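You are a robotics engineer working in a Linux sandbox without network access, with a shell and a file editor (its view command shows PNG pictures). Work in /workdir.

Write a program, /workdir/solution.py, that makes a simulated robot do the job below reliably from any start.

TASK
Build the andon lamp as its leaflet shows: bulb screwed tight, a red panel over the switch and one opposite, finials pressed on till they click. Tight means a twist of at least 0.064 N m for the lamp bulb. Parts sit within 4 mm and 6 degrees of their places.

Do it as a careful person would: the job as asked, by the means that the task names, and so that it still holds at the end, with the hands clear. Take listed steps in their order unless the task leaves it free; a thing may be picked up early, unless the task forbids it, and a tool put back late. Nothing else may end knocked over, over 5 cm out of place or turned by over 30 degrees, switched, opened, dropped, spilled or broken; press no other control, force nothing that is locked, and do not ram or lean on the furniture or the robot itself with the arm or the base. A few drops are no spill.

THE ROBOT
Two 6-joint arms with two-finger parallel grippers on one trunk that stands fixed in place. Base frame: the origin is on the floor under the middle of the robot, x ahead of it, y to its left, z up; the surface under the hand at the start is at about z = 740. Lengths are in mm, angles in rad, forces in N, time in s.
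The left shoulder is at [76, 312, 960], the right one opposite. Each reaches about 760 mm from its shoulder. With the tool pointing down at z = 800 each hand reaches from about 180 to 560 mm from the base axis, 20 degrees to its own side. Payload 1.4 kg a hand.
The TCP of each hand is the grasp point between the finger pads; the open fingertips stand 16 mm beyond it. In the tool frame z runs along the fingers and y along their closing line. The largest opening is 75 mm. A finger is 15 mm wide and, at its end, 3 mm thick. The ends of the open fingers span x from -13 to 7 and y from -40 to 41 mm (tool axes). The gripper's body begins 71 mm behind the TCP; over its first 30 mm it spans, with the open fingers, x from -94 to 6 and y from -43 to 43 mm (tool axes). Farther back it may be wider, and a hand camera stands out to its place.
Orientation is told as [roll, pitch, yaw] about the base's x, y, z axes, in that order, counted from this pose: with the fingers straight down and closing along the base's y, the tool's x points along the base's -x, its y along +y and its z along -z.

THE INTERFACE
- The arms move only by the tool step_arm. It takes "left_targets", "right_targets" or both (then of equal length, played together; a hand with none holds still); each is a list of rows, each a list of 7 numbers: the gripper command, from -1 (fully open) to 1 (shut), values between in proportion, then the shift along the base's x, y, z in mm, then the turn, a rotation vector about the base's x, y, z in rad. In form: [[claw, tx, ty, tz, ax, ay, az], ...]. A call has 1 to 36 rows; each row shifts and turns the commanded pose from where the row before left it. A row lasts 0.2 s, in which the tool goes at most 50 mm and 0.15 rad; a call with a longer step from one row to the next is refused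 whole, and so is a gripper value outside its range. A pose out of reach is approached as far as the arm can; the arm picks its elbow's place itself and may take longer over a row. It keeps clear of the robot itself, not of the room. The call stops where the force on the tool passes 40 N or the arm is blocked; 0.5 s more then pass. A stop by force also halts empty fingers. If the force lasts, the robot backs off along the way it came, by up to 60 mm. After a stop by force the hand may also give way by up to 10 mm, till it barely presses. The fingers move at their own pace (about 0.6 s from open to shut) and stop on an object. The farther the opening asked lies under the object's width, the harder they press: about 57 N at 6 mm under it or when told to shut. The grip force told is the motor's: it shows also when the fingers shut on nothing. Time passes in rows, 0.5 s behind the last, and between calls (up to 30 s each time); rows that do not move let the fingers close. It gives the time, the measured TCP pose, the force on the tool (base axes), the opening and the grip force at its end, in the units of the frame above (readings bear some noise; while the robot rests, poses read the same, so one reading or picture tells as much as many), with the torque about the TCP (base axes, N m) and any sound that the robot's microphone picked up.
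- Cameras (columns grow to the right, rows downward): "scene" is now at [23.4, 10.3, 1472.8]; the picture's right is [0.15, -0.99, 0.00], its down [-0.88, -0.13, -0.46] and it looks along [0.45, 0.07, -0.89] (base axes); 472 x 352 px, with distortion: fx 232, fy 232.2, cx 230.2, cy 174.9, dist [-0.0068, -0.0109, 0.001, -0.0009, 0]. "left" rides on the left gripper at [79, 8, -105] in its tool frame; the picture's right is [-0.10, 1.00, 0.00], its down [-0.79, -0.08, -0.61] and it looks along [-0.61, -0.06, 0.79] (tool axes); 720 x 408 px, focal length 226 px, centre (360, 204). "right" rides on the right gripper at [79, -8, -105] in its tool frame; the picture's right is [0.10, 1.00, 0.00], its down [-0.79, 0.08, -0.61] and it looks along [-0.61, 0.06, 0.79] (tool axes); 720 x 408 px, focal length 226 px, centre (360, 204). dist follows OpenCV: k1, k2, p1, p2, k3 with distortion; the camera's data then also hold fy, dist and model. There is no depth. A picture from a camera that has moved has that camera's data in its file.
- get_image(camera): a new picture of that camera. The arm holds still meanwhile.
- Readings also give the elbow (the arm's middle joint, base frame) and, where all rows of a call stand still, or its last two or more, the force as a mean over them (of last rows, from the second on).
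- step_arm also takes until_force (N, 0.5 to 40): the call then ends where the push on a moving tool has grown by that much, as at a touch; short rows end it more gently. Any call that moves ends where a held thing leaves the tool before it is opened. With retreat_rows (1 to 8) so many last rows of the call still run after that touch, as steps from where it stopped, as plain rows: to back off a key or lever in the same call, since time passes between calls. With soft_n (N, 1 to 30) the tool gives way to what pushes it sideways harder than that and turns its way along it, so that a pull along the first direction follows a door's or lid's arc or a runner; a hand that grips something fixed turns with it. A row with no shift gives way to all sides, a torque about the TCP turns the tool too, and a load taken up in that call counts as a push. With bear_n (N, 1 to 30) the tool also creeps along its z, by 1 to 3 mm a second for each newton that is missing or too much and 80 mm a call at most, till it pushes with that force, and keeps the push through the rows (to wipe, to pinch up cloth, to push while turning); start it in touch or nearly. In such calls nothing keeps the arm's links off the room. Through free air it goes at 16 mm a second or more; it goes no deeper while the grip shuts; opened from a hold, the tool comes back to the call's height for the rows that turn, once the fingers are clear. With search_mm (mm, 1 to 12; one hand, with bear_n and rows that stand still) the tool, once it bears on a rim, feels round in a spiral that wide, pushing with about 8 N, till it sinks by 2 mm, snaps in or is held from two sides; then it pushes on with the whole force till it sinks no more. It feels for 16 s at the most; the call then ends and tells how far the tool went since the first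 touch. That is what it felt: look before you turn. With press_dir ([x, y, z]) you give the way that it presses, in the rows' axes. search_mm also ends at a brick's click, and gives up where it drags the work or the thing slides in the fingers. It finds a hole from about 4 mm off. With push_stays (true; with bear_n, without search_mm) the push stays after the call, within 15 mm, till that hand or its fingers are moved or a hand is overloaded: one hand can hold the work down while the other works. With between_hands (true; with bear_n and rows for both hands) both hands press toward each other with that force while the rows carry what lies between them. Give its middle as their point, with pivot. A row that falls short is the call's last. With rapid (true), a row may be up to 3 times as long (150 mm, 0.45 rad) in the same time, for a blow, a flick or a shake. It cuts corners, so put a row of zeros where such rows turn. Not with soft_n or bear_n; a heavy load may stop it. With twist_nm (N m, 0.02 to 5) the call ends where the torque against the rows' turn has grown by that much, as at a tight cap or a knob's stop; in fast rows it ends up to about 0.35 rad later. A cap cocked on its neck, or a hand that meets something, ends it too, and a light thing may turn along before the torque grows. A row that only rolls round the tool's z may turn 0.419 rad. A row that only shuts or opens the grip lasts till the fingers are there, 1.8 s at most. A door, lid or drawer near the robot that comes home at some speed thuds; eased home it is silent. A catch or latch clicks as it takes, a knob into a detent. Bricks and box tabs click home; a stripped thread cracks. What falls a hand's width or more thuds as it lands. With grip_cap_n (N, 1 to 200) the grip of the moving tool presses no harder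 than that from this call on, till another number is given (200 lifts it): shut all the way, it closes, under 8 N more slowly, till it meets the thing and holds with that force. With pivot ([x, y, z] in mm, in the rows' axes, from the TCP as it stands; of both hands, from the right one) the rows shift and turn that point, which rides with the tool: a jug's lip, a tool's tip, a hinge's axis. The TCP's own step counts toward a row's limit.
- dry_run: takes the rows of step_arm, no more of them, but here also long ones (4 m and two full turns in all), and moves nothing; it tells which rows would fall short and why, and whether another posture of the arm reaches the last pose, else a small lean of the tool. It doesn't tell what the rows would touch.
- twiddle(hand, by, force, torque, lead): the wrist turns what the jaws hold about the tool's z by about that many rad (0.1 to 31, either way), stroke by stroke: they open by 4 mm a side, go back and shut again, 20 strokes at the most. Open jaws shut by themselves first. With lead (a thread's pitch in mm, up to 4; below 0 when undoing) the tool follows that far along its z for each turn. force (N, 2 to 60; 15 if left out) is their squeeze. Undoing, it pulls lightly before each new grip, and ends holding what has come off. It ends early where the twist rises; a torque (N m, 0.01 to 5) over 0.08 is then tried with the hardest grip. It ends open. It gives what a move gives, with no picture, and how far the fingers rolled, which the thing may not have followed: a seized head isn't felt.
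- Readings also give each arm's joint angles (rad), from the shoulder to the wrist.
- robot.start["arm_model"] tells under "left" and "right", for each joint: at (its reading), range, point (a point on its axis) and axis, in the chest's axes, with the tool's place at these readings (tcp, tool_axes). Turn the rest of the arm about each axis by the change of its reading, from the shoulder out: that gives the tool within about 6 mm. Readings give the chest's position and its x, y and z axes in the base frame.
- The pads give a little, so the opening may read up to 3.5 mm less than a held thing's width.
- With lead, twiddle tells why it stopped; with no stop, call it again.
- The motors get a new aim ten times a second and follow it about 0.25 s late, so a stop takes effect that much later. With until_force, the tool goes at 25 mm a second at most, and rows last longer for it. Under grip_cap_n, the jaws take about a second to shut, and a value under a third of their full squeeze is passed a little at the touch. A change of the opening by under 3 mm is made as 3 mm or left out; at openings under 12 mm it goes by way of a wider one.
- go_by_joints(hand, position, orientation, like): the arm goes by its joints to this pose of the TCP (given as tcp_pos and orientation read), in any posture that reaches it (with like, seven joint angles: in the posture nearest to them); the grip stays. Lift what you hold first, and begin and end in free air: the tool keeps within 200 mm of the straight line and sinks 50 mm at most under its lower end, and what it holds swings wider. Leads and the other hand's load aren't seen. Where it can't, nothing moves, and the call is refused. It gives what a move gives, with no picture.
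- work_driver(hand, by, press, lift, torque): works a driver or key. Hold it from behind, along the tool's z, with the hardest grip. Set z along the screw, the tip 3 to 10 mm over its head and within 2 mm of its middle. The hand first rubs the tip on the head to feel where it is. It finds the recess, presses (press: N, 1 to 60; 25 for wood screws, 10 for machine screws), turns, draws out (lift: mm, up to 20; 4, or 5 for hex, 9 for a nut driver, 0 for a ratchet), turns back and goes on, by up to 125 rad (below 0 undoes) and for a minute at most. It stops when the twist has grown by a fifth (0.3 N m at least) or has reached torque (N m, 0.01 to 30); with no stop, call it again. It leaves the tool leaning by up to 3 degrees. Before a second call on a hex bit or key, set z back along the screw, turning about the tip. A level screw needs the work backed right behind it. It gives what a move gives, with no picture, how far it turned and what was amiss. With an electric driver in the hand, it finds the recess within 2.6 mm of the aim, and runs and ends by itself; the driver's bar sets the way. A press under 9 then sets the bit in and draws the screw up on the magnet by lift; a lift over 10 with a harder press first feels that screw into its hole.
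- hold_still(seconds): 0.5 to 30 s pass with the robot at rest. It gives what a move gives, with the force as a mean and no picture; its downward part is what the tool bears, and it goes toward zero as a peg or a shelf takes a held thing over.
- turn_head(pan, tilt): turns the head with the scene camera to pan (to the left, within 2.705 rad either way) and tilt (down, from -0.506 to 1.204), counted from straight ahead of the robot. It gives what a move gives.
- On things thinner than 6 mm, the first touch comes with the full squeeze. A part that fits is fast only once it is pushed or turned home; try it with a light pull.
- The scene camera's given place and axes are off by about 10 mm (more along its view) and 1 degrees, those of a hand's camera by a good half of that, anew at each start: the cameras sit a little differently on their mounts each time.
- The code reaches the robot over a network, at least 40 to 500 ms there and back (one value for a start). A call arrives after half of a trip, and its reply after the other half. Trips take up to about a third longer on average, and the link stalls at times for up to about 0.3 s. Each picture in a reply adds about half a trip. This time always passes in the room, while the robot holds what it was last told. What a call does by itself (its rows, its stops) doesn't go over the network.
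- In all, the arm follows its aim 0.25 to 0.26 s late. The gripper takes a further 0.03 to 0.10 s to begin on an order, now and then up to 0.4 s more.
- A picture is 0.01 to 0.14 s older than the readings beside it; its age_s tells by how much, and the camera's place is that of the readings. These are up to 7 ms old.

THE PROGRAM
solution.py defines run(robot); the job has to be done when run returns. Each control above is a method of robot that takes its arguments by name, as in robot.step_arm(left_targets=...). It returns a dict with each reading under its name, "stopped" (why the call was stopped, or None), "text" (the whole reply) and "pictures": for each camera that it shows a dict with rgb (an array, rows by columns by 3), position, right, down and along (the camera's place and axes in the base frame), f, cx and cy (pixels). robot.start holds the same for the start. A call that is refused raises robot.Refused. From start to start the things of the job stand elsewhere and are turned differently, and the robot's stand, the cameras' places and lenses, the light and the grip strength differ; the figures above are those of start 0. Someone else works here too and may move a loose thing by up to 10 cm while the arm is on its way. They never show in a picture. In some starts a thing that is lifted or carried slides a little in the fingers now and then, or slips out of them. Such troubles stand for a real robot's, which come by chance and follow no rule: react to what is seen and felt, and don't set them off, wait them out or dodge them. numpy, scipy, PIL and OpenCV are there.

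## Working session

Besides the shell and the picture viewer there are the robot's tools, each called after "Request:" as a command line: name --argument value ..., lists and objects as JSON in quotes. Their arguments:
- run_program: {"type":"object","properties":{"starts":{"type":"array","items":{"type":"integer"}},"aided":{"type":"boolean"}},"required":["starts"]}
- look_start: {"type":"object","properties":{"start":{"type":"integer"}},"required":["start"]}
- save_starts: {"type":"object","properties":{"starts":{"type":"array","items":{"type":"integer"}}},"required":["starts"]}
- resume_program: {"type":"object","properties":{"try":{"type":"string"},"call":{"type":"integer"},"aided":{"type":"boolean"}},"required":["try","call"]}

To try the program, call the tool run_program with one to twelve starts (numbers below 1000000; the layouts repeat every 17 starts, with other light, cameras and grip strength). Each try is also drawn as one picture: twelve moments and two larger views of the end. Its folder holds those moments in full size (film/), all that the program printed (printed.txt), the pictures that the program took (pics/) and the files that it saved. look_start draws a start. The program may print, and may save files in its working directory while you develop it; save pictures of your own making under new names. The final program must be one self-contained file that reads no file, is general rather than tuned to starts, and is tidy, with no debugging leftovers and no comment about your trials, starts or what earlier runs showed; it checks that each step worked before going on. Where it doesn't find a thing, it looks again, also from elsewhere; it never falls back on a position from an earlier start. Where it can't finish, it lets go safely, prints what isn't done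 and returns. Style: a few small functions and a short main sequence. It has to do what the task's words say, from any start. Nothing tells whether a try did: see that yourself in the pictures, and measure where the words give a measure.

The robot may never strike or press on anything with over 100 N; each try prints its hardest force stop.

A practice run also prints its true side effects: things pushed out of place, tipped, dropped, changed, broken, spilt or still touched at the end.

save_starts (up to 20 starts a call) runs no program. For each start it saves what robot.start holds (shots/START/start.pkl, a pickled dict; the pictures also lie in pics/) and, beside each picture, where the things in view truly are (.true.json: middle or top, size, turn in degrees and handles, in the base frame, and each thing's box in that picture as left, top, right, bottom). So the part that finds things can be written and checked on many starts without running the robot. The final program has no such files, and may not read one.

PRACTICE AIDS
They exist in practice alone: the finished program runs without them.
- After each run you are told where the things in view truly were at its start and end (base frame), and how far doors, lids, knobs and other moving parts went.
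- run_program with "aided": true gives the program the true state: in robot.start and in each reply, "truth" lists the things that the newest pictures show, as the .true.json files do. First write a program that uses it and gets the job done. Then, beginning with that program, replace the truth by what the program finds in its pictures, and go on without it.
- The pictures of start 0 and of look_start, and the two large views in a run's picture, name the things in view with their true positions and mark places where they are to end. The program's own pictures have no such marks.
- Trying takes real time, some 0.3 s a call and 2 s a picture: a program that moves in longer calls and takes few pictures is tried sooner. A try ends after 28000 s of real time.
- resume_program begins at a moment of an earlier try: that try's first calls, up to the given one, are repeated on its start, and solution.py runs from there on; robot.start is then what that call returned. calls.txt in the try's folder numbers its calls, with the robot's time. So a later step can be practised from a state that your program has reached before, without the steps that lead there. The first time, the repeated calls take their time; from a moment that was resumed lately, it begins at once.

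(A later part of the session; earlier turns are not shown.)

```bash
cd /workdir && cat src/p_job.py src/z_main.py
```

```text
# ---------------------------------------------------------------- the steps of the job

FINISHED_LAMP = Shape(box("dark", 150, 150, (0, 200)))
EASY_REACH, MOST_DRAWN, HARD_TO_TAKE = 437, 38, 10


def carry(bench, move, seat=None):
    """Carries a move out."""
    if move.cost == np.inf:
        raise Setback("no hand finds a way to do it")
    print("  move", move.part.kind, move.arm.name, round(move.cost, 1), move.part.pose[:3, 3], "to", move.goal[:3, 3], move.rest, np.degrees(np.arccos(-np.array([(T @ move.hold["tool"])[2, 2] for T in (move.part.pose, move.goal)]).clip(-1, 1))).round(), move.hold["width"].round())  #dbg
    if not move.arm.held:
        take(bench, move)
    if move.rest is None:
        put_in(bench, seat, move)
    else:
        put_down(bench, move)


def parts_for(bench, kind):
    """The parts of a kind that are still to go in; if none is known, the whole bench is searched."""
    def known():
        return [thing for thing in bench.things if thing.kind == kind and not thing.seated]

    if not known():
        look_round(bench, [kind], 0 * X, 700, (5, 3, 3, 3))
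    if not known():
        raise Setback(f"no {kind} is in sight")
    return known()


def way_to_free(bench, part, move):
    """The move, or if that is dear, one that clears the way to the part."""
    others = in_the_way(bench, part) if move.cost > 20 and not bench.held() else ()
    return cheapest(way_aside(bench, other, [part]) for other in others) if others else move


def next_move(bench, seat):
    """The best move towards filling a seat: into the seat, to a handier place, or out of the way."""
    held = bench.held()
    if held and held.kind != seat.kind:
        return way_aside(bench, held)
    parts = [held] if held else parts_for(bench, seat.kind)
    if seat.spurned and seat.spurned[-1] in parts and seat.spurned[-1].rest is None:
        return way_aside(bench, seat.spurned[-1])
    parts = [part for part in parts if part not in seat.spurned] or parts
    move = cheapest(seat.best_move(bench, part, first_holds(bench, part)) for part in parts)
    move.cost += 3 * held.balks if held else 0
    if move.cost > 9:
        move = cheapest([move] + [way_aside(bench, part) for part in parts])
    part = move.part or parts[RANDOM.integers(len(parts))]
    move = way_to_free(bench, part, move)
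    part.doubted = move.cost == np.inf and not held and part.rest is not None
    return move


def fill(bench, seat):
    """One step towards a seat with its part in it and made fast; tells whether it is so."""
    catch_up(bench)
    if not bench.held():
        seat.reclaim(bench.things)
    if not seat.part:
        carry(bench, next_move(bench, seat), seat)
    elif not is_fast(bench, seat):
        (screw_bulb if seat.kind == "bulb" else press_finial)(bench, seat)
    return seat.part and is_fast(bench, seat)


def shut_in(bench, part, home):
    """Whether the lamp, as it will be when a part's turn comes, keeps the hands from that part."""
    if norm((part.pose - home)[:2, 3]) > 260 or part.balks > 4:
        return False
    order = [seat.kind for seat in bench.seats]
    gone = [t for t in bench.things if t.kind in order[:order.index(part.kind)]] + [part, bench.base]
    lamp = SHAPES["base"] if order.index(part.kind) < 3 else FINISHED_LAMP
    price = pick_price(bench, part, bench.obstacles(gone, [(lamp, home)]))
    bare = bench.obstacles(thing for thing in bench.things if thing.kind in HOLDS)
    return price > HARD_TO_TAKE and price >= pick_price(bench, part, bare) + 2


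def make_room(bench):
    """One step towards a base within easy reach, with no part left where the lamp would shut it in."""
    catch_up(bench)
    if bench.held():
        return carry(bench, way_aside(bench, bench.held()))
    drawn = np.clip(np.mean([inv(arm.footing(arm.errors))[0, 3] for arm in bench.arms]) - EASY_REACH, 0, MOST_DRAWN)
    goal = home = pose(-drawn * (drawn > 15) * X)
    trapped = [part for part in bench.loose() if shut_in(bench, part, home)]
    for part in trapped:
        bare = bench.obstacles([part, bench.base], [(SHAPES["base"], home)])
        if part.pose[0, 3] > 60 and abs(part.pose[1, 3]) < 130 and pick_price(bench, part, bare) > HARD_TO_TAKE / 2:
            goal = pose(-60 * X) @ home
    if norm((goal - bench.base.pose)[:2, 3]) > 7:
        track = Obstacles([(SHAPES["base"], goal), (SHAPES["base"], bench.base.pose)])
        for part in bench.loose():
            if track.clearance(part.shape, part.pose[None], 5)[0] < 12:
                return carry(bench, way_aside(bench, part))
        return slide_base(bench, goal)
    if trapped:
        part = trapped[0]
        move = way_to_free(bench, part, way_aside(bench, part))
        part.doubted, part.balks = move.cost == np.inf, part.balks + 1
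        return carry(bench, move)
    return True


def stand_clear(bench):
    """Puts back what a hand still holds, and parks the arms."""
    for arm in sorted(bench.arms, key=lambda arm: arm.held is None):
        if arm.held:
            put_down(bench, arm.way_back)
        bench.travel(arm, PARKED, shake=False)
    return True


def persist(bench, name, tries, step, *details):
    """Repeats a step, through all setbacks, till it tells that it is done; tells whether it came to that."""
    trouble = "it takes too many moves"
    for _ in range(tries):
        try:
            if step(bench, *details):
                return True
        except (Setback, bench.robot.Refused) as setback:
            trouble = setback
            print(f"Setback in the step to {name}: {trouble}.")
        for arm in (arm for arm in bench.arms if arm.lost_hold()):
            bench.lose(arm.held, (arm.tool @ arm.held.pose)[:3, 3])
            arm.held = None
    print(f"Could not {name}: {trouble}.")
    return False


def run(robot):
    bench = Bench(robot)
    bench = resume(bench)  #dbg
    verbs = {"bulb": "screw in", "finial": "press on"}
    job = [(f"{verbs.get(seat.kind, 'put in')} a {seat.kind}", 20, fill, seat) for seat in bench.seats]
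    steps = [("calibrate the cameras", 2, calibrate), ("find the board", 2, find_board)]
    steps += [("get a hand's bearings", 6, get_bearings, arm) for arm in bench.arms]
    steps += [("find the parts", 4, survey), ("make room", 20, make_room), *job]
    steps = steps[len(steps) - getattr(bench, "left", len(steps)):]  #dbg
    while steps and persist(bench, *steps[0]):
        steps.pop(0)
        checkpoint(bench, steps)  #dbg
    if steps:
        print("Not done:", ", ".join(name for name, *_ in steps[-len(job):]))
    persist(bench, "draw the hands clear", 6, stand_clear)
    report(bench)  #dbg
```

```bash
cd /workdir && cat src/m_handle.py
```

```text
# ---------------------------------------------------------------- taking and setting down

STILL, FINGER_GIVE = np.zeros(3), 5.0
JUST_TAKEN = np.array([0.8, 0.3, 0.8, 0.01, 0.012, 0.01])
SLIPPED = np.array([2, 0.5, 1.5, 0.02, 0.12, 0.02])
EDGE_ON = np.array([0.8, 0.3, 0.8, 0.01, 0.005, 0.01])
LET_GO = np.array([3, 3, 5, 0.12, 0.12, 0.05])
HOME = np.array([0.4, 0.4, 0.5, 0.005, 0.005, 0.01])


def nearest_alike(kind, T, other):
    poses = T @ spin(2, np.arange(0, 2 * np.pi, 0.02)) if kind in ROUND else alike(kind, T)
    poses = np.r_[poses, poses @ UPSIDE_DOWN] if kind in REVERSIBLE else poses
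    return poses[(poses[:, :3, :3] * other[:3, :3]).sum((1, 2)).argmax()]


def confirm(bench, arm, part):
    """Corrects the pose of a thing by a picture from where the hand begins its approach."""
    if part is bench.base:
        if bench.look(arm).lamp_amiss:
            raise Setback("the base is not where it was")
        return
    before = part.pose  #dbg
    bench.look(arm, [part])
    print("  seen", round(part.share, 2), round(part.length), mm(gap(before, part.pose)))  #dbg
    if part.share < 0.42 and part.length > 40 and part.unseen < 2:
        part.doubted, part.unseen = True, part.unseen + 1
        raise Setback(f"the {part.kind} is not where it was")


def close_in(arm, tool):
    """Brings the open fingers round a thing, leading the aim by what they fall short; tells whether they got there."""
    arm.glide(tool, shake=True)
    goal = arm.aim
    for tolerance in (1.5, 3, 4.5):
        if tolerance < norm(gap(tool, arm.tool)[:3]) < 12:
            print("  short", mm(gap(tool, arm.tool)), arm.force)  #dbg
            arm.play(arm.aim + 0.7 * (goal - arm.q) + np.r_[SHAKE[-1:], SHAKE])
    there = norm(gap(tool, arm.tool)[:3]) < 6
    arm.aim = arm.q if there else arm.aim
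    return there


def grip(bench, move):
    """Comes to a thing along the fingers, and shuts them on it; gives the pose that the tool was to have."""
    arm, hold, part = move.arm, move.hold, move.part
    if move.cost == np.inf:
        raise Setback("no grasp reaches the part")
    arm.claw = claw_for(hold["width"] + SPARE)
    back = slid(-hold["approach"], Z)
    bench.travel(arm, arm.reachable(part.pose @ hold["tool"] @ back))
    confirm(bench, arm, part)
    tool = part.pose @ hold["tool"]
    shift = norm(gap(arm.tool, tool @ back)[:3])
    if shift > 30:
        raise Setback(f"the {part.kind} has moved")
    if shift > 2:
        arm.settle(tool @ back, tries=1)
    try:
        if not close_in(arm, tool):
            raise Setback(f"the fingers do not get round the {part.kind}")
        print("  at grasp", mm(gap(tool, arm.tool)), arm.force, true(part.kind, part.pose[:3, 3]))  #dbg
        arm.set_fingers(0, grip_cap_n=15 if part.kind == "bulb" else 200)
        print("  shut", arm.width, hold["width"], arm.reply[arm.name + "_gripper_force"], mm(gap(tool, arm.tool)), arm.force)  #dbg
        if not max(hold["narrow"] - 3.8, 1.2) < arm.width < hold["width"] + 2.5:
            raise Setback(f"the fingers missed the {part.kind}")
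    except Setback:
        part.doubted = part is not bench.base
        arm.balked.append(arm.angles(tool)[0])
        let_go(arm, hold)
        raise
    return tool


def take(bench, move):
    """Picks a part up with the grasp of a move."""
    arm, part, tool = move.arm, move.part, grip(bench, move)
    offset, lift = (inv(arm.tool) @ tool)[:3, 3] * [1, 0, 1], part.lift
    arm.way_back = Move(0, part, arm, move.hold, part.pose)
    part.pose, part.cover = pose(offset) @ inv(move.hold["tool"]), np.diag(SEEN_TWICE ** 2)
    part.landmark, part.lift, part.unseen, part.balks = False, LIFT, 0, 9 * (move.hold["width"] > move.hold["narrow"])
    arm.held, arm.taken, arm.approach, arm.grip = part, part.pose, move.hold["approach"], arm.width
    arm.glide(raised(arm.tool, lift + 8))


def let_go(arm, hold):
    """Takes the strain off the hand, opens it and draws it back."""
    arm.play([(arm.aim + arm.q) / 2, arm.q])
    arm.set_fingers(hold["width"] + SPARE)
    if arm.held:
        arm.held.pose, arm.held = arm.tool @ arm.held.pose, None
    tool, back = arm.tool, hold["approach"] + 4
    arm.feel(tool, tool[:3, 3], [(0, STILL, STILL, Z), (3 + int(back / 9), -back * tool[:3, 2], STILL, 1.3 * Z)])
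    print("  back", mm(gap(tool @ slid(-back, Z), arm.tool)))  #dbg


def grasp_fit(bench, arm, view, spread, swing=0.0, sunk=0.0):
    """The held part fitted to a picture; it may have swung about the pads or sunk between them by about so much."""
    tool = arm.tool
    T, hinge = raised(tool @ arm.taken, -sunk / 2), tool[:3, 1]
    ways = np.c_[block_diag(tool[:3, :3], tool[:3, :3]) * spread, sunk * np.r_[Z, STILL],
                 swing * np.r_[np.cross(hinge, T[:3, 3] - apply(tool, 9 * Z)), hinge]]
    return fitted(arm.held.kind, T, ways @ ways.T, [view], bench.bodies())


def check_grasp(bench, arm, view):
    """Finds where the held part sits in the fingers now."""
    part, fit = arm.held, functools.partial(grasp_fit, bench, arm, view)
    if "panel" in part.kind:
        swing = 0.08 * (part.balks > 1)
        firm, slipped = fit(EDGE_ON, swing), fit(EDGE_ON, swing, 4)
        moved = (firm.pose - slipped.pose)[2, 3] > 3.2 and slipped.share > firm.share - 0.03
        if max(firm.share, slipped.share) < 0.45:
            slipped = fit(EDGE_ON, 0.5, 4)
            moved = slipped.share > firm.share + 0.15
    else:
        swing, firm, slipped = 0, fit(JUST_TAKEN), fit(SLIPPED, sunk=4)
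        moved = slipped.share > max(firm.share + 0.1, 0.4)
    print("  grasp", moved, round(firm.share, 2), round(slipped.share, 2), round(firm.length), mm(gap(arm.tool @ arm.taken, firm.pose)), mm(gap(arm.tool @ arm.taken, slipped.pose)))  #dbg
    part.pose = inv(arm.tool) @ (slipped if moved else firm).pose
    arm.taken = part.pose if moved or swing else arm.taken


def put_down(bench, move):
    """Sets the held part down on the board."""
    arm, part = move.arm, move.part
    bench.travel(arm, arm.reachable(raised(move.goal, LIFT) @ inv(part.pose)))
    check_grasp(bench, arm, bench.look(arm))
    arm.glide(raised(move.goal, -2) @ inv(part.pose), shake=True)
    let_go(arm, move.hold)
    if move.rest is not None:
        part.pose, part.rest, part.doubted = move.ends, move.rest, True


def slide_base(bench, goal):
    """Pinches the wall of the battery pocket, and slides the bare base over the board."""
    move = best_move(bench, bench.base, first_holds(bench, bench.base), goal[None], 0)
    arm, _ = move.arm, grip(bench, move)
    tool, middle, aim, moved = arm.tool, bench.base.pose[:3, 3], STILL, np.eye(4)
    end = goal[:3, 3] + FINGER_GIVE * unit(goal[:3, 3] - middle)
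    try:
        for _ in range(4):
            left = (end - apply(moved, middle)) * [1, 1, 0]
            if norm(left) > 3:
                arm.feel(tool, tool[:3, 3], [(0, aim, STILL, -Z), (4 + int(norm(left) / 3), aim + left, STILL, -Z),
                                             (4, aim + left, STILL, -Z)])
                aim, step = aim + left, gap(tool, arm.tool) * [1, 1, 0, 0, 0, 1]
                moved = nudged(tool, step) @ inv(tool)
                print("  slid", mm(gap(tool, arm.tool)), arm.force, arm.width)  #dbg
    finally:
        bench.move_lamp(moved)
        bench.lamp_cover = bench.lamp_cover + np.diag(NUDGED ** 2) * 6
        let_go(arm, move.hold)
    bench.look(arm)
    print("  base", mm(twist(moved))[[0, 1, 5]], mm(twist(bench.base.pose))[[0, 1, 5]])  #dbg


# ---------------------------------------------------------------- putting parts in

def line_up(bench, arm, seat, goal):
    """Brings the held part just over its seat, by the pictures; gives the pose in which it is seated."""
    part, posts = arm.held, [post.part for post in seat.posts]
    height = seat.entry + HOVER
    target = nearest_alike(part.kind, seat.pose, goal)
    bench.travel(arm, arm.reachable(pose(seat.aside()) @ raised(target, height) @ inv(part.pose)))
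    for _ in range(4):
        view = bench.look(arm, posts)
        if view.lamp_amiss:
            raise Setback("the lamp is not where it was")
        check_grasp(bench, arm, view)
        target = nearest_alike(part.kind, seat.pose, goal)
        miss = gap(arm.tool @ part.pose, raised(target, height))
        print("  over", round(view.quality, 2), view.lamp, mm(miss), "lamp", mm(twist(bench.base.pose))[[0, 1, 5]], "seat", (seat.pose - bench.base.pose @ seat.local)[:2, 3], [round(float(p.share), 2) for p in posts], true(part.kind, (arm.tool @ part.pose)[:3, 3]))  #dbg
        if norm(miss[:2]) < 6 and norm(miss[2:] * [1, 150, 150, 150]) < 8:
            return target
        if norm(miss[:2]) > 30:
            break
        arm.settle(raised(target, height) @ inv(part.pose), tries=1)
    raise Setback(f"the {part.kind} does not come into line with its seat")


def height_over(arm, target):
    return (arm.tool @ arm.held.pose - target)[2, 3]


def way_in(arm, seat, mouth):
    """The corner with which the held part leads into the mouth of its seat, and the turn that dips that corner."""
    tool, foot = mouth @ inv(arm.held.pose), foot_of(arm.held, mouth)
    leads = np.array([(a, b, 0) for a, b in CORNERS]) * (seat.slopes > 0)
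    axes = seat.base.pose[:3, :3].T
    leans = np.cross(Z, (leads * seat.slopes) @ axes)
    reach = arm.angles(np.array([pose(foot, lean) @ pose(-foot) @ tool for lean in leans]))[1]
    pick = (reach.clip(None, 0.08) + RANDOM.uniform(0, 0.04, 4)).argmax()
    return leads[pick] @ axes, leans[pick]


def poise(arm, mouth, shift, lean):
    """Holds the part a little over the pose in which it first touches the mouth of its seat, and gives that pose."""
    foot = foot_of(arm.held, mouth)
    rim = pose(foot + shift, lean) @ pose(-foot) @ mouth
    arm.settle(raised(rim, 9) @ inv(arm.held.pose), 1.5)
    print("  near", mm(gap(raised(rim, 9), arm.tool @ arm.held.pose)), shift)  #dbg
    return rim


def work(arm, T, steps):
    """Works the held part through steps about the pose T; gives how high above that pose it ends."""
    arm.feel(T @ inv(arm.held.pose), foot_of(arm.held, T), steps)
    print("  work", mm(gap(T, arm.tool @ arm.held.pose)), steps[-1][3], arm.force, arm.torque * 100, said(arm.reply))  #dbg
    return height_over(arm, T)


def into_hole(arm, seat, mouth):
    """Sets a part on the rim of its hole, takes its height in the fingers from that touch, and sweeps a corner in."""
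    part, (lead, lean) = arm.held, way_in(arm, seat, mouth)
    back = -lead * (3.8 if seat.kind == "post" else 2.6)
    height = work(arm, poise(arm, mouth, back, lean), [(0, 9 * Z, STILL, STILL), (6, -2 * Z, STILL, STILL),
                                                       (5, -2 * Z, STILL, -3 * Z), (3, -2 * Z, STILL, -3 * Z)])
    slip = inv(arm.tool) @ raised(arm.tool, min(-height, 3))
    part.pose, arm.taken = slip @ part.pose, slip @ arm.taken
    return work(arm, mouth, [(0, back - Z, lean, -3 * Z), (10, lead - Z, lean, lead - 3 * Z),
                             (6, -2 * Z, STILL, 0.5 * lead - 3 * Z), (8, -4 * Z, STILL, -3 * Z)]) < -3.5


def into_grooves(arm, seat, mouth):
    """Dips a panel's near corner, and wags it across the groove till it drops; then the far corner likewise."""
    again = arm.held.balks > 2
    mouth = pose(RANDOM.normal(0, 1.2) * again * mouth[:3, 1]) @ mouth
    lead, wag = -mouth[:3, 0] * np.sign(mouth[:3, 0] @ arm.tool[:3, :3] @ [0.3, 0, 1]), mouth[:3, 1]
    back, lean = -1.3 * lead, 0.07 * np.cross(Z, lead)
    poise(arm, mouth, back, lean)
    steps = [(0, back + 9 * Z, lean, STILL), (6, back - Z, lean, STILL), (3, back - Z + 3 * wag, lean, -0.5 * Z),
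             (5, back - Z - 3 * wag, lean, -0.8 * Z), (3, -Z, lean, 0.3 * lead - 0.8 * Z),
             (4, lead - Z + 2.5 * wag, 0.7 * lean, 0.7 * lead - Z),
             (5, lead - Z - 2.5 * wag, 0.3 * lean, 0.7 * lead - 1.5 * Z),
             (5, 2 * wag - Z, STILL, 0.3 * lead - 2 * Z), (5, -2 * Z, STILL, -2 * Z)]
    deeper = [(0, -2 * Z, STILL, -2 * Z), (7, -15 * Z, STILL, -Z), (4, -15 * Z, STILL, -Z)]
    height = work(arm, mouth, steps)
    return height < (3 if again else -4) and work(arm, mouth, deeper) < max(-10, height - 6)


def onto_pins(arm, seat, mouth):
    """Lowers a rail or a finial onto the pins, whose tips lead it."""
    poise(arm, mouth, STILL, STILL)
    steps = [(0, 9 * Z, STILL, STILL), (6, -Z, STILL, STILL), (5, -Z, STILL, STILL), (5, -7 * Z, STILL, STILL),
             (4, -11 * Z, STILL, -Z), (6, -min(15, seat.entry + 3) * Z, STILL, -Z)]
    return work(arm, mouth, steps) < -min(7.5, seat.entry - 3)


def slide_down(arm, target, drop):
    """Wiggles the held part down its seat till it is this high above it, or sinks no more."""
    sway, push = 1.5 * target[:3, 0] * ("panel" in arm.held.kind), 0.5
    while push < 6 and height_over(arm, target) > drop + 0.5:
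        before = height_over(arm, target)
        heights = np.linspace(before, max(before - 15 if before < 55 else 45, drop - 2), 5)
        rows, sides = 2 + int(before - heights[-1]) // 16, np.array([0, 1, -1, 1, -1]) * (before < 55)
        steps = [(rows * (k > 0), heights[k] * Z, STILL, sides[k] * sway - push * Z) for k in range(5)]
        after = work(arm, target, steps + [(4, heights[-1] * Z, STILL, -push * Z)])
        push += 2 * (after > heights[-1] + 3) + 3 * (after > before - 1)


def is_in(arm, seat, target, drop):
    """Whether the held part has sunk deep enough to be let go, and a panel has stayed in line with its grooves."""
    off = gap(target, arm.tool @ arm.held.pose)[:3]
    if "panel" in seat.kind:
        return off[2] < drop + 11 and abs(off @ target[:3, 1]) < 5
    return off[2] < min(drop + seat.entry / 2, seat.entry - 3)


@contextlib.contextmanager
def through_stops(arm):
    """Lets the work go on after the arm was stopped, unless it has lost what it held."""
    try:
        yield
    except Setback:
        if arm.lost_hold():
            raise


def back_out(arm, seat, target, over):
    """Lifts the held part straight out of its seat, or else back to the joint angles over it; tells if it came free."""
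    with through_stops(arm):
        arm.play([arm.q])
        for pull in (0, 2, 4):
            height = height_over(arm, target)
            top = max(height, seat.entry + HOVER)
            arm.feel(raised(arm.tool, -height), foot_of(arm.held, target),
                     [(0, height * Z, STILL, STILL), (6 + int(top - height) // 5, top * Z, STILL, pull * Z)])
            if height_over(arm, target) > seat.entry + 3:
                return True
    with through_stops(arm):
        arm.move([over], shake=False)
    return height_over(arm, target) > seat.entry


def check_seat(bench, arm, seat, part):
    """Looks whether a part that was let go sits in its seat, from more sides as long as that isn't plain."""
    left, part.pose = part.pose, nearest_alike(part.kind, seat.pose, part.pose)
    part.rest, part.seated = None, True
    views, shown = [bench.look(arm)], 0
    for last in (False, False, True):
        home, amiss = (fitted(part.kind, T, spread, views[-2:], bench.bodies([part]))
                       for T, spread in ((part.pose, HOME), (left, LET_GO)))
        off = gap(nearest_alike(part.kind, part.pose, amiss.pose), amiss.pose)
        margin = 0.15 if norm(off[:3]) < 16 else 0.04
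        astray = amiss.share > max(home.share + margin, 0.55) and (norm(off[:3]) > 3.5 or norm(off[3:]) > 0.1)
        print("  check", round(views[-1].quality, 2), round(home.share, 2), round(home.length), mm(gap(part.pose, home.pose)), round(amiss.share, 2), round(amiss.length), mm(off), true(part.kind, part.pose[:3, 3]))  #dbg
        shown = max(shown, home.share, amiss.share * (norm(off[:3]) < 3.5))
        if not astray and (max(shown, amiss.share) > 0.3 if last else home.share > 0.5 and home.length > 50):
            return seat.accept(part)
        views += [] if last else close_view(bench, part, views)
    part.pose, part.seated, part.doubted, part.lift = amiss.pose, False, True, max(LIFT, seat.entry + HOVER)
    raise Setback(f"the {part.kind} does not sit in its seat")


def put_in(bench, seat, move):
    """Sets the held part into its seat."""
    arm, part, drop = move.arm, move.part, (move.goal - seat.pose)[2, 3]
    enter = into_grooves if "panel" in seat.kind else onto_pins if seat.posts else into_hole
    part.balks += 1
    target, over = line_up(bench, arm, seat, move.goal), arm.q
    bench.lamp_cover = bench.lamp_cover + np.diag(NUDGED ** 2)
    with through_stops(arm):
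        if enter(arm, seat, raised(target, seat.entry)):
            slide_down(arm, target, drop)
    if not is_in(arm, seat, target, drop) and back_out(arm, seat, target, over):
        raise Setback(f"the {part.kind} does not go in")
    let_go(arm, move.hold)
    check_seat(bench, arm, seat, part)


# ---------------------------------------------------------------- pressing a finial on

def is_fast(bench, seat):
    """Whether the part in a seat is made fast; for a finial, the last snap or pop that was heard tells."""
    for arm in bench.arms:
        sounds, arm.heard = re.findall("snap|pop", arm.heard), ""
        if sounds and seat.kind == "finial":
            seat.fast = sounds[-1] == "snap"
    return seat.fast


def pressing_move(bench, finial):
    """A pinch low on a finial in which an arm can press hard."""
    options = []
    for arm in bench.arms:
        holds = grasps("finial")[grasps("finial")["middle"][:, 2] < 0]
        q, reach = arm.angles(finial.pose @ holds["tool"])
        holds = holds[reach > 0]
        holds["price"] += (38 - arm.strength(q[reach > 0])).clip(0)
        options += [(arm, holds)] * bool(len(holds))
    return best_move(bench, finial, options, finial.pose[None], 0)


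def bear_down(arm, tool, foot, last, push, sway=0.0):
    """Goes over from one downward push to another, swaying sideways by some newtons; gives the push that is kept.

    None is kept if the robot has dropped an aim that led too far.
    """
    sunk = (arm.tool - tool)[2, 3] * Z
    sways = [(2, sunk, STILL, sway * way - push * Z) for way in (X, Y, -X, -Y, STILL) if sway]
    arm.feel(tool, foot, [(0, sunk, STILL, -last * Z), (5 + int(abs(push - last) / 3), sunk, STILL, -push * Z)] + sways)
    print("  press", round(push), mm(gap(tool, arm.tool)), arm.force, arm.width, said(arm.reply))  #dbg
    if arm.force[2] > push - 14:
        return push
    arm.aim = arm.q
    return 0


def press_finial(bench, seat):
    """Pinches a finial that sits on its pin, and presses ever harder till it snaps on.

    One that is too stiff for the arms at this post is given up for another.
    """
    if seat.presses > 1 and any(part.kind == "finial" and part not in seat.spurned for part in bench.loose()):
        return seat.spurn()
    move = pressing_move(bench, seat.part)
    arm, _ = move.arm, grip(bench, move)
    tool, foot, push, again = arm.tool, foot_of(seat.part, seat.part.pose), 0, min(seat.presses, 2)
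    bench.lamp_cover, seat.presses = bench.lamp_cover + np.diag(NUDGED ** 2), seat.presses + 1
    print("  pressing", arm.name, round(move.cost, 1), np.degrees(np.arccos(-tool[2, 2])).round(), arm.strength(arm.q[None])[0])  #dbg
    try:
        for harder in np.linspace(6, arm.strength(arm.q[None])[0].clip(12, 32) + 1.5 * again, 10):
            if not is_fast(bench, seat) and norm(gap(tool, arm.tool)[:3]) < 20:
                push = bear_down(arm, tool, foot, push, harder, 1.5 * again)
        if push > 26:
            push = bear_down(arm, tool, foot, push, push - 3)
        if push:
            bear_down(arm, tool, foot, push, 3)
    finally:
        let_go(arm, move.hold)
    if not is_fast(bench, seat):
        arm.balked.append(arm.angles(tool)[0])
        raise Setback("the finial does not snap on")


# ---------------------------------------------------------------- screwing the bulb in

BULB_WIDTH, BULB_SQUEEZE, BULB_TWIST, PITCH, BULB_DOWN = 32, 12, 0.1, 2.7, RECESS_FLOOR + 41


def longest_stroke(bench, middle):
    """The arm that can turn farthest round the bulb, the pose at which it begins, and the angle."""
    angles, strokes = np.linspace(0, -4 * np.pi, 145), []
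    obstacles = bench.obstacles(thing for thing in bench.things if thing.kind == "bulb")
    for arm, tilt in itertools.product(bench.arms, np.linspace(-0.9, 0.9, 9)):
        tools = pose(middle) @ spin(2, angles) @ spin(1, tilt) @ TOOL_DOWN @ slid(-8, Z)
        q, reach = arm.angles(np.stack([tools, tools @ slid(-45, Z)]))
        room = arm_clearance(arm, q[0], obstacles, BULB_WIDTH + SPARE)
        good = (reach[0] > 0.06) & (room > 4) & np.r_[True, abs(np.diff(q[0], axis=0)).max(1) < 0.3]
        for first in np.flatnonzero(good[:72] & (reach[1, :72] > 0.02)):
            count = np.r_[good[first:first + 28], False].argmin()
            worth = -angles[count - 1] - abs(tilt) + 2 * reach[0, first:first + count].min().clip(None, 0.2)
            strokes.append((worth, arm, tools[first], -angles[count - 1]))
    if not strokes:
        raise Setback("no hand can turn the bulb")
    return max(strokes, key=lambda stroke: stroke[0])[1:]


def turn_stroke(arm, tool, middle, angle):
    """Turns the bulb by one stroke, pressing it down meanwhile; tells how far, and whether the twist stopped it."""
    rows, push, tight = 4 + int(angle / 0.1), -6 * Z, False
    arm.set_fingers(0, grip_cap_n=BULB_SQUEEZE)
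    try:
        if abs(arm.width - BULB_WIDTH) > 4:
            raise Setback("the fingers missed the bulb")
        arm.feel(tool, middle, [(0, STILL, STILL, STILL), (4, STILL, STILL, push)])
        arm.feel(tool, middle, [(0, STILL, STILL, push), (rows, STILL, -angle * Z, push)], twist_nm=BULB_TWIST)
        arm.feel(tool, middle, [(0, STILL, -angle * Z, push), (4, STILL, -angle * Z, -Z)])
    except Setback:
        tight = "torque grew" in (arm.reply["stopped"] or "")
        if not tight:
            raise
    finally:
        print("  stroke", tight, mm(gap(tool, arm.tool)), arm.width, arm.force, arm.torque * 100, said(arm.reply)[:60])  #dbg
        arm.set_fingers(BULB_WIDTH + SPARE + 6)
    arm.move([arm.aim])
    turned = (1 - gap(tool, arm.tool)[5]) % (2 * np.pi) - 1
    arm.feel(tool, middle, [(0, STILL, -turned * Z, STILL), (5 + int(turned / 0.13), STILL, STILL, STILL),
                            (5, STILL, STILL, STILL)])
    return turned, tight


def screw_bulb(bench, seat):
    """Screws the bulb in by strokes, till it is down its thread and the twist has stopped two strokes running."""
    bulb = seat.part
    arm, tool, angle = longest_stroke(bench, apply(bulb.pose, 7 * Z))
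    print("  strokes", arm.name, angle, tool[2, 2])  #dbg
    tool, stops = pose(-bulb.pose[:3, 3]) @ tool, 0
    arm.claw = claw_for(BULB_WIDTH + SPARE)
    bench.travel(arm, arm.reachable(pose(bulb.pose[:3, 3]) @ tool @ slid(-45, Z)))
    if bench.look(arm).lamp_amiss:
        raise Setback("the lamp is not where it was")
    arm.glide(pose(bulb.pose[:3, 3]) @ tool, shake=True)
    try:
        for _ in range(int(30 / angle) + 3):
            turned, tight = turn_stroke(arm, pose(bulb.pose[:3, 3]) @ tool, apply(bulb.pose, 7 * Z), angle)
            sunk = min(turned * PITCH / (2 * np.pi), bulb.pose[2, 3] - BULB_DOWN)
            bulb.pose, stops = raised(bulb.pose, -sunk), (stops + 1) * tight
            bench.lamp_cover = bench.lamp_cover + np.diag(NUDGED ** 2)
            bench.look(arm)
            print("  bulb", round(turned, 2), bulb.pose[2, 3].round(1), mm(twist(bench.base.pose))[[0, 1, 5]], true("bulb", 0 * Z), true("holder", 0 * Z))  #dbg
            seat.fast = stops > 1 and turned < 0.5 and bulb.pose[2, 3] < BULB_DOWN + PITCH
            if seat.fast:
                return
    finally:
        bulb.doubted = not seat.fast
        arm.glide(pose(bulb.pose[:3, 3]) @ tool @ slid(-45, Z))
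    raise Setback("the bulb does not get tight")
```

```bash
cd /workdir && cat src/a_geometry.py src/b_parts.py src/c_vision.py
```

```text
"""Builds the andon lamp with two soft, uncalibrated arms.

Everything is measured by fitting solid models to the edges in the pictures.
Poses are 4x4 matrices in mm.  The world frame stands on the board under the
middle of the lamp base, with z up and the switch on the -x side.
"""
import contextlib
import functools
import itertools
import re

import cv2
import numpy as np
from scipy.linalg import block_diag
from scipy.sparse.csgraph import dijkstra
from scipy.spatial import ConvexHull
from scipy.spatial.transform import Rotation

# ---------------------------------------------------------------- poses

inv = np.linalg.inv
norm = np.linalg.norm
X, Y, Z = np.eye(3)
RANDOM = np.random.default_rng(0)


def pose(shift=(0, 0, 0), turn=(0, 0, 0)):
    """The pose with this origin and this rotation vector."""
    T = np.eye(4)
    T[:3, :3] = cv2.Rodrigues(np.array(turn, float))[0]
    T[:3, 3] = shift
    return T


def twist(T):
    """Shift and rotation vector of a pose, as six numbers."""
    return np.r_[T[:3, 3], Rotation.from_matrix(T[:3, :3]).as_rotvec()]


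def nudged(T, step):
    """T shifted and turned about its own origin, along the outer axes."""
    out = pose(turn=step[3:]) @ T
    out[:3, 3] = T[:3, 3] + step[:3]
    return out


def gap(A, B):
    """The step that nudges A onto B."""
    return np.r_[B[:3, 3] - A[:3, 3], twist(B @ inv(A))[3:]]


def slid(distance, way):
    """Shifts along a direction, for any array of distances."""
    T = np.tile(np.eye(4), np.shape(distance) + (1, 1))
    T[..., :3, 3] = np.multiply.outer(distance, way)
    return T


def raised(T, height):
    return slid(height, Z) @ T


def frame(x, y, z, origin):
    T = np.eye(4)
    T[:3] = np.column_stack([x, y, z, origin])
    return T


def apply(T, points):
    return points @ T[:3, :3].T + T[:3, 3]


def slopes(function, size):
    """Derivatives of a pose-valued function of some numbers about zero, one column each."""
    centre = function(np.zeros(size))
    return np.array([gap(centre, function(1e-4 * e)) for e in np.eye(size)]).T / 1e-4


def unit(v):
    return v / np.maximum(norm(v, axis=-1, keepdims=True), 1e-9)


# ---------------------------------------------------------------- solids

COLOURS = dict(
    room=(170, 140, 110), table=(220, 188, 133), felt=(178, 173, 158), dark=(175, 118, 88),
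    light=(243, 228, 186), hole=(35, 25, 20), green=(119, 217, 136), white=(240, 237, 232),
    glass=(240, 235, 222), steel=(180, 165, 150), brass=(170, 122, 40), red=(235, 108, 70),
    cream=(240, 218, 180), yellow=(204, 164, 68), black=(60, 55, 55), post=(130, 82, 62), groove=(65, 40, 30))
MATERIAL = {name: i for i, name in enumerate(COLOURS)}
LOG_COLOUR = np.log(np.array(list(COLOURS.values())) + 25.0)
MAX_FACES = 18


def box(material, x, y, z):
    """A block; each span is (from, to), or a width that is centred on zero."""
    spans = [(-s / 2, s / 2) if np.isscalar(s) else s for s in (x, y, z)]
    return [(material, np.array(list(itertools.product(*spans)), float))]


def lathe(material, profile, at=(0, 0)):
    """A round body along z from a profile of (diameter, height) pairs."""
    a = np.arange(16) * np.pi / 8
    rings = [np.c_[at[0] + 0.505 * d * np.cos(a), at[1] + 0.505 * d * np.sin(a), np.full(16, z)]
             for d, z in profile]
    return [(material, np.r_[low, high]) for low, high in zip(rings, rings[1:])]


def placed(solids, T):
    return [(material, apply(T, points)) for material, points in solids]


def faces_and_edges(points):
    """Planes of a convex hull, and its edges with the normals on their two sides."""
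    hull = ConvexHull(points)
    _, first, face = np.unique(hull.equations.round(4) + 0.0, axis=0,
                               return_index=True, return_inverse=True)
    planes, face, edges = hull.equations[first], face.ravel(), []
    for i, k in itertools.product(range(len(face)), range(3)):
        j = hull.neighbors[i, k]
        if face[i] < face[j]:
            a, b = points[np.delete(hull.simplices[i], k)]
            stops = np.linspace(a, b, int(norm(b - a) // 50) + 2)
            edges += [[*ends, *planes[[face[i], face[j]], :3]] for ends in zip(stops, stops[1:])]
    return planes, edges


class Shape:
    """A rigid body made of convex solids."""

    def __init__(self, solids):
        self.solids = solids
        hulls = [faces_and_edges(points) for _, points in solids]
        self.planes = np.array([np.resize(planes, (MAX_FACES, 4)) for planes, _ in hulls])
        self.edges = np.array([edge for _, edges in hulls for edge in edges])
        self.material = np.array([MATERIAL[material] for material, _ in solids])
        self.corners = np.array([box(None, *zip(p.min(0), p.max(0)))[0][1] for _, p in solids])
        self.points = np.concatenate([points for _, points in solids])

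    def planes_at(self, T):
        return self.planes @ inv(T)


# ---------------------------------------------------------------- the kit and the gripper

CORNERS = list(itertools.product((1, -1), repeat=2))
BASE_TOP, RECESS_FLOOR, POCKET_FLOOR, TABLE_TOP = 35.3, 29.7, 13.2, -11.0
FELT = (-206.0, 124.8), (-445.5, 445.5)
STANDS = [(75, -170 - 60 * k) for k in range(4)]
RACKS = [(-157 + 70 * k, 170) for k in range(4)]
RING = (-19.6, -350.2)


def rim(material, outer, inner, z):
    """A square frame round a rectangular hole."""
    solids = []
    for s in (1, -1):
        solids += box(material, sorted((s * inner[0] / 2, s * outer / 2)), outer, z)
        solids += box(material, inner[0], sorted((s * inner[1] / 2, s * outer / 2)), z)
    return solids


def base_solids():
    solids = rim("dark", 142.5, (57, 57), (0, BASE_TOP)) + rim("post", 57, (30.6, 46.4), (0, RECESS_FLOOR))
    solids += box("post", 30.6, 46.4, (0, POCKET_FLOOR)) + box("yellow", (-71.8, -71.25), 44, (7, 26))
    for a, b in CORNERS:
        solids += placed(box("hole", 11.9, 11.9, (-1, 0.02)), pose([55 * a, 55 * b, BASE_TOP]))
    return solids


def stand_solids():
    solids = []
    for stand in STANDS:
        solids += placed(box("light", 21.2, 21.2, (0, 18.6)), pose([*stand, 0]))
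    for (x, y), (a, b) in itertools.product(RACKS, CORNERS):
        solids += placed(box("light", 5.0, 11.6, (0, 19.3)), pose([x + 4.6 * a, y + 38 * b, 0]))
    return solids + lathe("light", [(30.4, 0), (30.4, 14)], RING) + lathe("post", [(17, 13), (17, 14.02)], RING)


def post_solids():
    solids = box("post", 11, 11, (-88, -67.6)) + box("groove", 9.6, 9.6, (-67.6, 56.5))
    for a, b in CORNERS:
        solids += placed(box("post", 6.7, 6.7, (-67.6, 56.5)), pose([5.9 * a, 5.9 * b, 0]))
    return solids + lathe("light", [(7, 56.5), (7, 88)])


def rail_solids(material, low):
    holes = [lathe("hole", [(8.1, low - 0.02), (8.1, low + 11.02)], (x, 0))[0] for x in (55, -55)]
    return box(material, 156, 18.2, (low, low + 11)) + holes


def finger_solids(side, carriage):
    """A finger with its pad in the plane y = 0, on the side of y with the given sign."""
    bend = [(5.4, 0, -10), (5.4, 7.7, -10), (-28.5, 7.7, -10), (-28.5, 0.7, -10)]
    tip = [(5.7, 0, 16), (5.7, 2.7, 16), (-6.4, 2.7, 16), (-6.4, 0, 16)]
    root = [(9, 4, -62.1), (9, 22.7, -62.1), (-60, 23.2, -62.1), (-78.2, 4.8, -62.1), (5.5, 23.3, -46.9)]
    solids = [("black", np.array(bend + tip, float)), ("black", np.array(bend + root, float))]
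    if carriage:
        solids += box("black", (-62.4, 5.6), (4, 23.8), (-66.7, -62.1))
        solids += box("black", (-12, 5.6), (-34.8, 4), (-66.7, -62.1))
        solids += box("black", (-12, 3.6), (-34.8, -5), (-74, -66.7))
    return placed(solids, np.diag([1, side, 1, 1]))


def palm_solids(side):
    outline = [(-8, -38.1), (-8, 42.7), (-46, -38.2), (-46, 38), (-80, -36), (-80, 36)]
    plate = np.array([(x, y, z) for x, y in outline for z in (-84, -78.5)])
    solids = box("black", (-22, -1.7), (-37, 43.6), (-78.5, -70.8)) + [("black", plate)]
    return placed(solids, np.diag([1, side, 1, 1]))


MOTOR = Shape(lathe("black", [(62, -190), (62, -85)], (-44, 0)))
HEEL = Shape(box("black", (-104, -70), 86, (-101, -71)))
BRACKET = Shape(box("black", (-15, 70), 40, (-140, -105)) + box("black", (62, 104), 56, (-138, -93)))
SHAPES = {
    "table": Shape(box("table", (-300, 400), 1500, (-60, TABLE_TOP))),
    "board": Shape(box("felt", *FELT, (-1, 0)) + box("light", (-209.4, 128.2), 897.8, (TABLE_TOP, -2))),
    "stands": Shape(stand_solids()),
    "base": Shape(base_solids()),
    "bin": Shape(box("yellow", (154, 390), (-581, -274), (TABLE_TOP, 70))),
    "leaflet": Shape(placed(box("white", 2, 422.5, (0, 304.5)), pose(turn=0.51 * Y))),
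    "battery": Shape(box("green", 45.2, 29.6, 16.2)),
    "holder": Shape(box("white", 55.6, 55.6, (-15.0, -7.2)) + lathe("white", [(26, -7.2), (26, 14.8)])
                    + lathe("post", [(17.2, 14), (17.2, 14.82)])),
    "bulb": Shape(lathe("steel", [(10.4, -32), (14.4, -28), (14.4, -13.5)])
                  + lathe("glass", [(13.8, -13.5), (32, 0.6), (32, 19.8), (16, 31.6)])),
    "post": Shape(post_solids()),
    "red panel": Shape(box("light", 99, 4, 124) + box("red", 83, 4.04, 108)),
    "cream panel": Shape(box("light", 99, 4, 124) + box("cream", 83, 4.04, 108)),
    "plain rail": Shape(rail_solids("dark", -5.5)),
    "lipped rail": Shape(rail_solids("light", 0) + box("light", 89, 18.2, (-11, 0))),
    "finial": Shape(lathe("brass", [(15.6, -9.1), (15.6, 2), (14, 4.8), (9.6, 7.7), (1, 9.2)])
                    + lathe("hole", [(7.6, -9.12), (7.6, -8)])),
}


# ---------------------------------------------------------------- fitting models to pictures

class View:
    """One picture, with the pose of the camera that took it."""

    def __init__(self, picture):
        self.f, self.centre = picture["f"], np.array([picture["cx"], picture["cy"]]) - 0.5
        self.rgb = picture["rgb"]
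        if "dist" in picture:
            K = np.array([[self.f, 0, self.centre[0]], [0, self.f, self.centre[1]], [0, 0, 1]])
            self.rgb = cv2.undistort(self.rgb, K, np.array(picture["dist"]))
        self.size = np.array(self.rgb.shape[1::-1])
        self.told = frame(*(unit(np.array(picture[k])) for k in ("right", "down", "along")),
                          picture["position"])
        self.pose = self.told

    @functools.lru_cache(18)
    def smooth(self, sigma):
        return cv2.GaussianBlur(self.rgb.astype(np.float32), (0, 0), sigma)

    def sample(self, uv, sigma=0.6):
        """Colours at the pixels uv[rows, columns]."""
        uv = uv.astype(np.float32)
        return cv2.remap(self.smooth(sigma), uv[..., 0], uv[..., 1], cv2.INTER_LINEAR,
                         borderMode=cv2.BORDER_REPLICATE)

    def sees(self, bodies):
        """The bodies of the world in the camera's frame."""
        world = inv(self.pose)
        return [(shape, world @ T) for shape, T in bodies]

    def project(self, p):
        return self.centre + self.f * p[..., :2] / np.maximum(p[..., 2:], 1.0)

    def rays(self, uv):
        return np.c_[(uv - self.centre) / self.f, np.ones(len(uv))]

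    def holds(self, uv, border=3):
        return ((uv > border) & (uv < self.size - 1 - border)).all(-1)

    def cast(self, bodies, uv):
        """Depth, body, material and normal of what each pixel shows.

        bodies lists (shape, pose in the camera's frame).
        """
        planes = np.concatenate([s.planes_at(T) for s, T in bodies]).astype(np.float32)
        corners = np.concatenate([apply(T, s.corners) for s, T in bodies])
        owner = np.concatenate([np.full(len(s.planes), i) for i, (s, _) in enumerate(bodies)])
        materials = np.concatenate([s.material for s, _ in bodies])
        seen, ahead = self.project(corners), corners[..., 2] > 1
        low = np.where(ahead.all(1)[:, None], seen.min(1), -np.inf)
        high = np.where(ahead.all(1)[:, None], seen.max(1), np.inf)
        u, v = uv[:, :1], uv[:, 1:]
        ray, solid = np.nonzero((u > low[:, 0]) & (u < high[:, 0]) & (v > low[:, 1])
                                & (v < high[:, 1]) & ahead.any(1))
        p = planes[solid]
        slope = (p[..., :3] @ self.rays(uv).astype(np.float32)[ray, :, None])[..., 0] + 1e-12
        reach = -p[..., 3] / slope
        entry = np.where(slope < 0, reach, -1e9)
        near = entry.max(1)
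        hits = np.flatnonzero((near < np.where(slope > 0, reach, 1e9).min(1)) & (near > 1))
        hits = hits[np.argsort(-near[hits])]
        depth, body = np.full(len(uv), 1e4), np.full(len(uv), -1)
        material, normal = np.zeros(len(uv), int), np.zeros((len(uv), 3))
        depth[ray[hits]], body[ray[hits]] = near[hits], owner[solid[hits]]
        material[ray[hits]] = materials[solid[hits]]
        normal[ray[hits]] = p[hits, entry[hits].argmax(1), :3]
        return depth, body, material, normal


def edge_points(view, shape, T, spacing):
    """Points along the edges of a body that face the camera, with the edges' directions."""
    a, b = apply(T, shape.edges[:, 0]), apply(T, shape.edges[:, 1])
    normals = shape.edges[:, 2:] @ T[:3, :3].T
    facing = np.einsum("ijk,ik->ij", normals, a) < 0
    sharp = (normals[:, 0] * normals[:, 1]).sum(1) < 0.6
    wanted = (facing[:, 0] != facing[:, 1]) | (facing.all(1) & sharp)
    pixels = norm(np.cross(b - a, unit(a + b)), axis=1) * view.f / np.maximum(norm(a + b, axis=1) / 2, 50)
    total = np.cumsum(np.minimum(pixels, 600) * wanted)
    marks = np.arange(spacing / 2, total[-1], spacing)
    edge = np.searchsorted(total, marks)
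    along = (total[edge] - marks) / np.minimum(pixels, 600)[edge]
    start, span = shape.edges[edge, 0], shape.edges[edge, 1] - shape.edges[edge, 0]
    return start + along[:, None] * span, unit(span)


class Outline:
    """The visible edge points of some bodies in a view, with the colour step expected at each."""

    def __init__(self, view, bodies, others, spacing):
        self.view = view
        found = [edge_points(view, shape, T, spacing) for shape, T in bodies]
        body = np.concatenate([np.full(len(p), i) for i, (p, _) in enumerate(found)])
        local = np.concatenate([p for p, _ in found])
        point = np.concatenate([apply(T, p) for (_, T), (p, _) in zip(bodies, found)])
        way = np.concatenate([d @ T[:3, :3].T for (_, T), (_, d) in zip(bodies, found)])
        uv = view.project(point)
        normal = unit(view.project(point + 0.1 * way) - uv) @ [[0, 1], [-1, 0]]
        keep = np.flatnonzero(view.holds(uv) & (point[:, 2] > 20))
        offsets = np.array([-1.6, -0.1, 0.1, 1.6])[:, None, None]
        probes = (uv[keep] + offsets * normal[keep]).reshape(-1, 2)
        depth, owner, material, face = (a.reshape(4, len(keep), *a.shape[1:])
                                        for a in view.cast(bodies + others, probes))
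        up = inv(view.pose)[:3, 2]
        colour = LOG_COLOUR[material] + np.where(owner < 0, 0, 0.35 * (face @ up - 1))[..., None]
        step, at_edge = colour[3] - colour[0], colour[2] - colour[1]
        z = point[keep, 2]
        own = ((owner[1:3] == body[keep]) & (abs(depth[1:3] - z) < 1 + 0.01 * z)).any(0)
        own &= depth[1:3].min(0) > z - 1 - 0.01 * z
        jump = abs(depth[2] - depth[1]) > 4 + 0.02 * z
        fold = (face[1] * face[2]).sum(1) < 0.6
        border = (material[1] != material[2]) & (norm(at_edge, axis=1) > 0.15)
        good = own & (border | jump | fold) & (norm(step - at_edge, axis=1) < 0.65)
        good &= (material[[0, 3]] != MATERIAL["black"]).any(0)
        backdrop = (owner[[0, 3]] < 0).any(0)
        self.signed = (norm(step, axis=1) > np.where(backdrop, 0.9, 0.3))[good]
        shadow = 0.8 * (owner[3] == body[keep]) - 0.8 * (owner[0] == body[keep])
        self.steps = unit(np.array([step, step + shadow[:, None]])[:, good])
        self.weight = np.where(norm(step, axis=1) > 0.3, 1.0, np.where(backdrop, 0.6, 0.3))[good]
        keep = keep[good]
        self.body, self.local, self.normal = body[keep], local[keep], normal[keep]

    def __len__(self):
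        return len(self.body)

    def pixels(self, poses):
        T = np.array(poses)[self.body]
        return self.view.project(np.einsum("nij,nj->ni", T[:, :3, :3], self.local) + T[:, :3, 3])

    def contrast(self, before, after):
        """How much the colours on the two sides of each point look like its edge, with or without a shadow."""
        step = np.log((after + 25) / (before + 25))
        along = np.maximum(*(np.einsum("nkc,nc->nk", step, expected) for expected in self.steps))
        size = np.sqrt(np.einsum("nkc,nkc->nk", step, step))
        return np.where(self.signed[:, None], np.maximum(along, 0), size)

    def scores(self, uv, sigma):
        """Edge scores from 0 to 1 at trial pixels uv[point, trial]."""
        reach = max(1.0, sigma) * self.normal[:, None]
        c = self.contrast(self.view.sample(uv - reach, sigma), self.view.sample(uv + reach, sigma))
        return c / (c + 0.25)

    def measure(self, uv, reach):
        """Offset along the normal to the nearest good edge, and the trust in it."""
        s = np.arange(-reach - 1.5, reach + 1.51, 0.25)
        line = uv[:, None] + s[:, None] * self.normal[:, None]
        side = self.normal[:, None, ::-1] * [1, -1]
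        colours = sum(self.view.sample(line + k * side) for k in (-1, 0, 1)) / 3
        before, after, s = colours[:, :-6], colours[:, 6:], s[3:-3]
        contrast = self.contrast(before, after)
        slope = norm(after - before, axis=2) * (contrast > 0.02)
        peak = (slope[:, 1:-1] >= slope[:, :-2]) & (slope[:, 1:-1] > slope[:, 2:])
        merit = peak * np.sqrt(contrast[:, 1:-1]) * np.exp(-0.5 * (s[1:-1] / (0.7 * reach)) ** 2)
        i, k = np.arange(len(uv)), merit.argmax(1) + 1
        low, mid, high = slope[i, k - 1], slope[i, k], slope[i, k + 1]
        offset = s[k] + 0.125 * np.clip((high - low) / (2 * mid - low - high + 1e-6), -1, 1)
        trust = np.clip((contrast[i, k] - 0.04) / 0.2, 0, 1) * (merit.max(1) > 0)
        return offset, trust


class Fit:
    """Fits the numbers x of a model to pictures, given a normal prior about zero.

    model(x) gives, for each view, the (shape, pose in the camera's frame) to be
    matched; others holds what may hide them or lie behind them.  faith tells how
    much each body counts in the fine fit.
    """

    def __init__(self, views, model, others, sigma, spacing=4.0, faith=None):
        self.views, self.model, self.others, self.spacing = views, model, others, spacing
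        self.faith = np.ones(99) if faith is None else np.array(faith)
        sigma = np.array(sigma, float)
        self.root = np.diag(sigma) if sigma.ndim == 1 else np.linalg.cholesky(sigma)
        self.y = np.zeros(len(sigma))
        self.information = np.eye(len(sigma))

    @property
    def x(self):
        return self.root @ self.y

    @property
    def covariance(self):
        return self.root @ inv(self.information) @ self.root.T

    def trace(self, spacing):
        outlines = [Outline(view, bodies, others, spacing)
                    for view, bodies, others in zip(self.views, self.model(self.x), self.others)]
        self.outlines = outlines
        return sum(map(len, outlines)) > 3

    def pixels(self, y):
        return [o.pixels([T for _, T in bodies])
                for o, bodies in zip(self.outlines, self.model(self.root @ y))]

    def linearised(self):
        """For each view that shows something: outline, pixels and their derivatives."""
        uv = self.pixels(self.y)
        moved = [self.pixels(self.y + 0.01 * e) for e in np.eye(len(self.y))]
        return [(o, uv[i], np.stack([100 * (m[i] - uv[i]) for m in moved], -1))
                for i, o in enumerate(self.outlines) if len(o)]

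    def search(self, blurs=(3.0, 2.0, 1.2), trials=400, spread=1.0):
        """Coarse alignment by sampling, from blurred to sharp."""
        cover = np.eye(len(self.y)) * spread ** 2
        for sigma in blurs:
            if not self.trace(2 * self.spacing):
                break
            terms, mean = self.linearised(), np.zeros(len(self.y))
            total = sum(o.weight.sum() for o, _, _ in terms)
            for _ in range(3):
                steps = RANDOM.multivariate_normal(mean, cover, trials)
                steps[0] = mean
                score = sum(o.weight @ o.scores(uv[:, None] + (J @ steps.T).transpose(0, 2, 1), sigma)
                            for o, uv, J in terms) / total
                best = steps[np.argsort(0.003 * ((self.y + steps) ** 2).sum(1) - score)[:trials // 20]]
                mean = best[:trials // 60].mean(0)
                cover = 0.3 * cover + (best - mean).T @ (best - mean) / len(best)
            self.y = self.y + mean
        return self

    def unsure(self):
        """By about how many pixels the prior leaves the outlines open."""
        if not self.trace(3 * self.spacing):
            return 0
        return np.percentile(np.concatenate([norm(J, axis=(1, 2)) for _, _, J in self.linearised()]), 80)

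    def align(self):
        """Searches as widely as the prior asks for, then refines."""
        unsure = self.unsure()
        blurs = [blur for blur in (8, 5, 3, 2, 1.2) if blur < 0.8 * unsure]
        return self.search(blurs, 900 if unsure > 8 else 300).refine()

    def refine(self, reaches=(3.0, 2.0, 1.5)):
        """Robust least squares on the edges found near the model's own."""
        for reach in reaches:
            if not self.trace(self.spacing):
                break
            terms = self.linearised()
            J = np.concatenate([np.einsum("ni,nik->nk", o.normal, D) for o, _, D in terms])
            offset, trust = np.concatenate([o.measure(uv, reach) for o, uv, _ in terms], axis=1)
            trust = trust * np.concatenate([
                self.faith[o.body] * o.weight / np.sqrt(1 + np.bincount(o.body)[o.body] / 60) for o, _, _ in terms])
            step = np.zeros(len(self.y))
            for scale in reach * np.array([0.6, 0.4, 0.3, 0.3]):
                w = trust / (1 + ((offset - J @ step) / scale) ** 2) ** 2 / 0.7 ** 2
                self.information = np.eye(len(step)) + J.T @ (w[:, None] * J)
                step = np.linalg.solve(self.information, J.T @ (w * offset) - self.y)
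            self.y = self.y + step
        return self

    def support(self):
        """For each body: the share of its visible outline that the pictures confirm, and its length."""
        self.trace(self.spacing)
        count = len(self.model(self.x)[0])
        found, total = np.zeros(count), np.zeros(count)
        for o, uv in zip(self.outlines, self.pixels(self.y)):
            if len(o):
                offset, trust = o.measure(uv, 2.0)
                found += np.bincount(o.body, o.weight * trust * np.exp(-(offset / 0.9) ** 2), count)
                total += np.bincount(o.body, o.weight, count)
        return found / (total + 2), total * self.spacing
```

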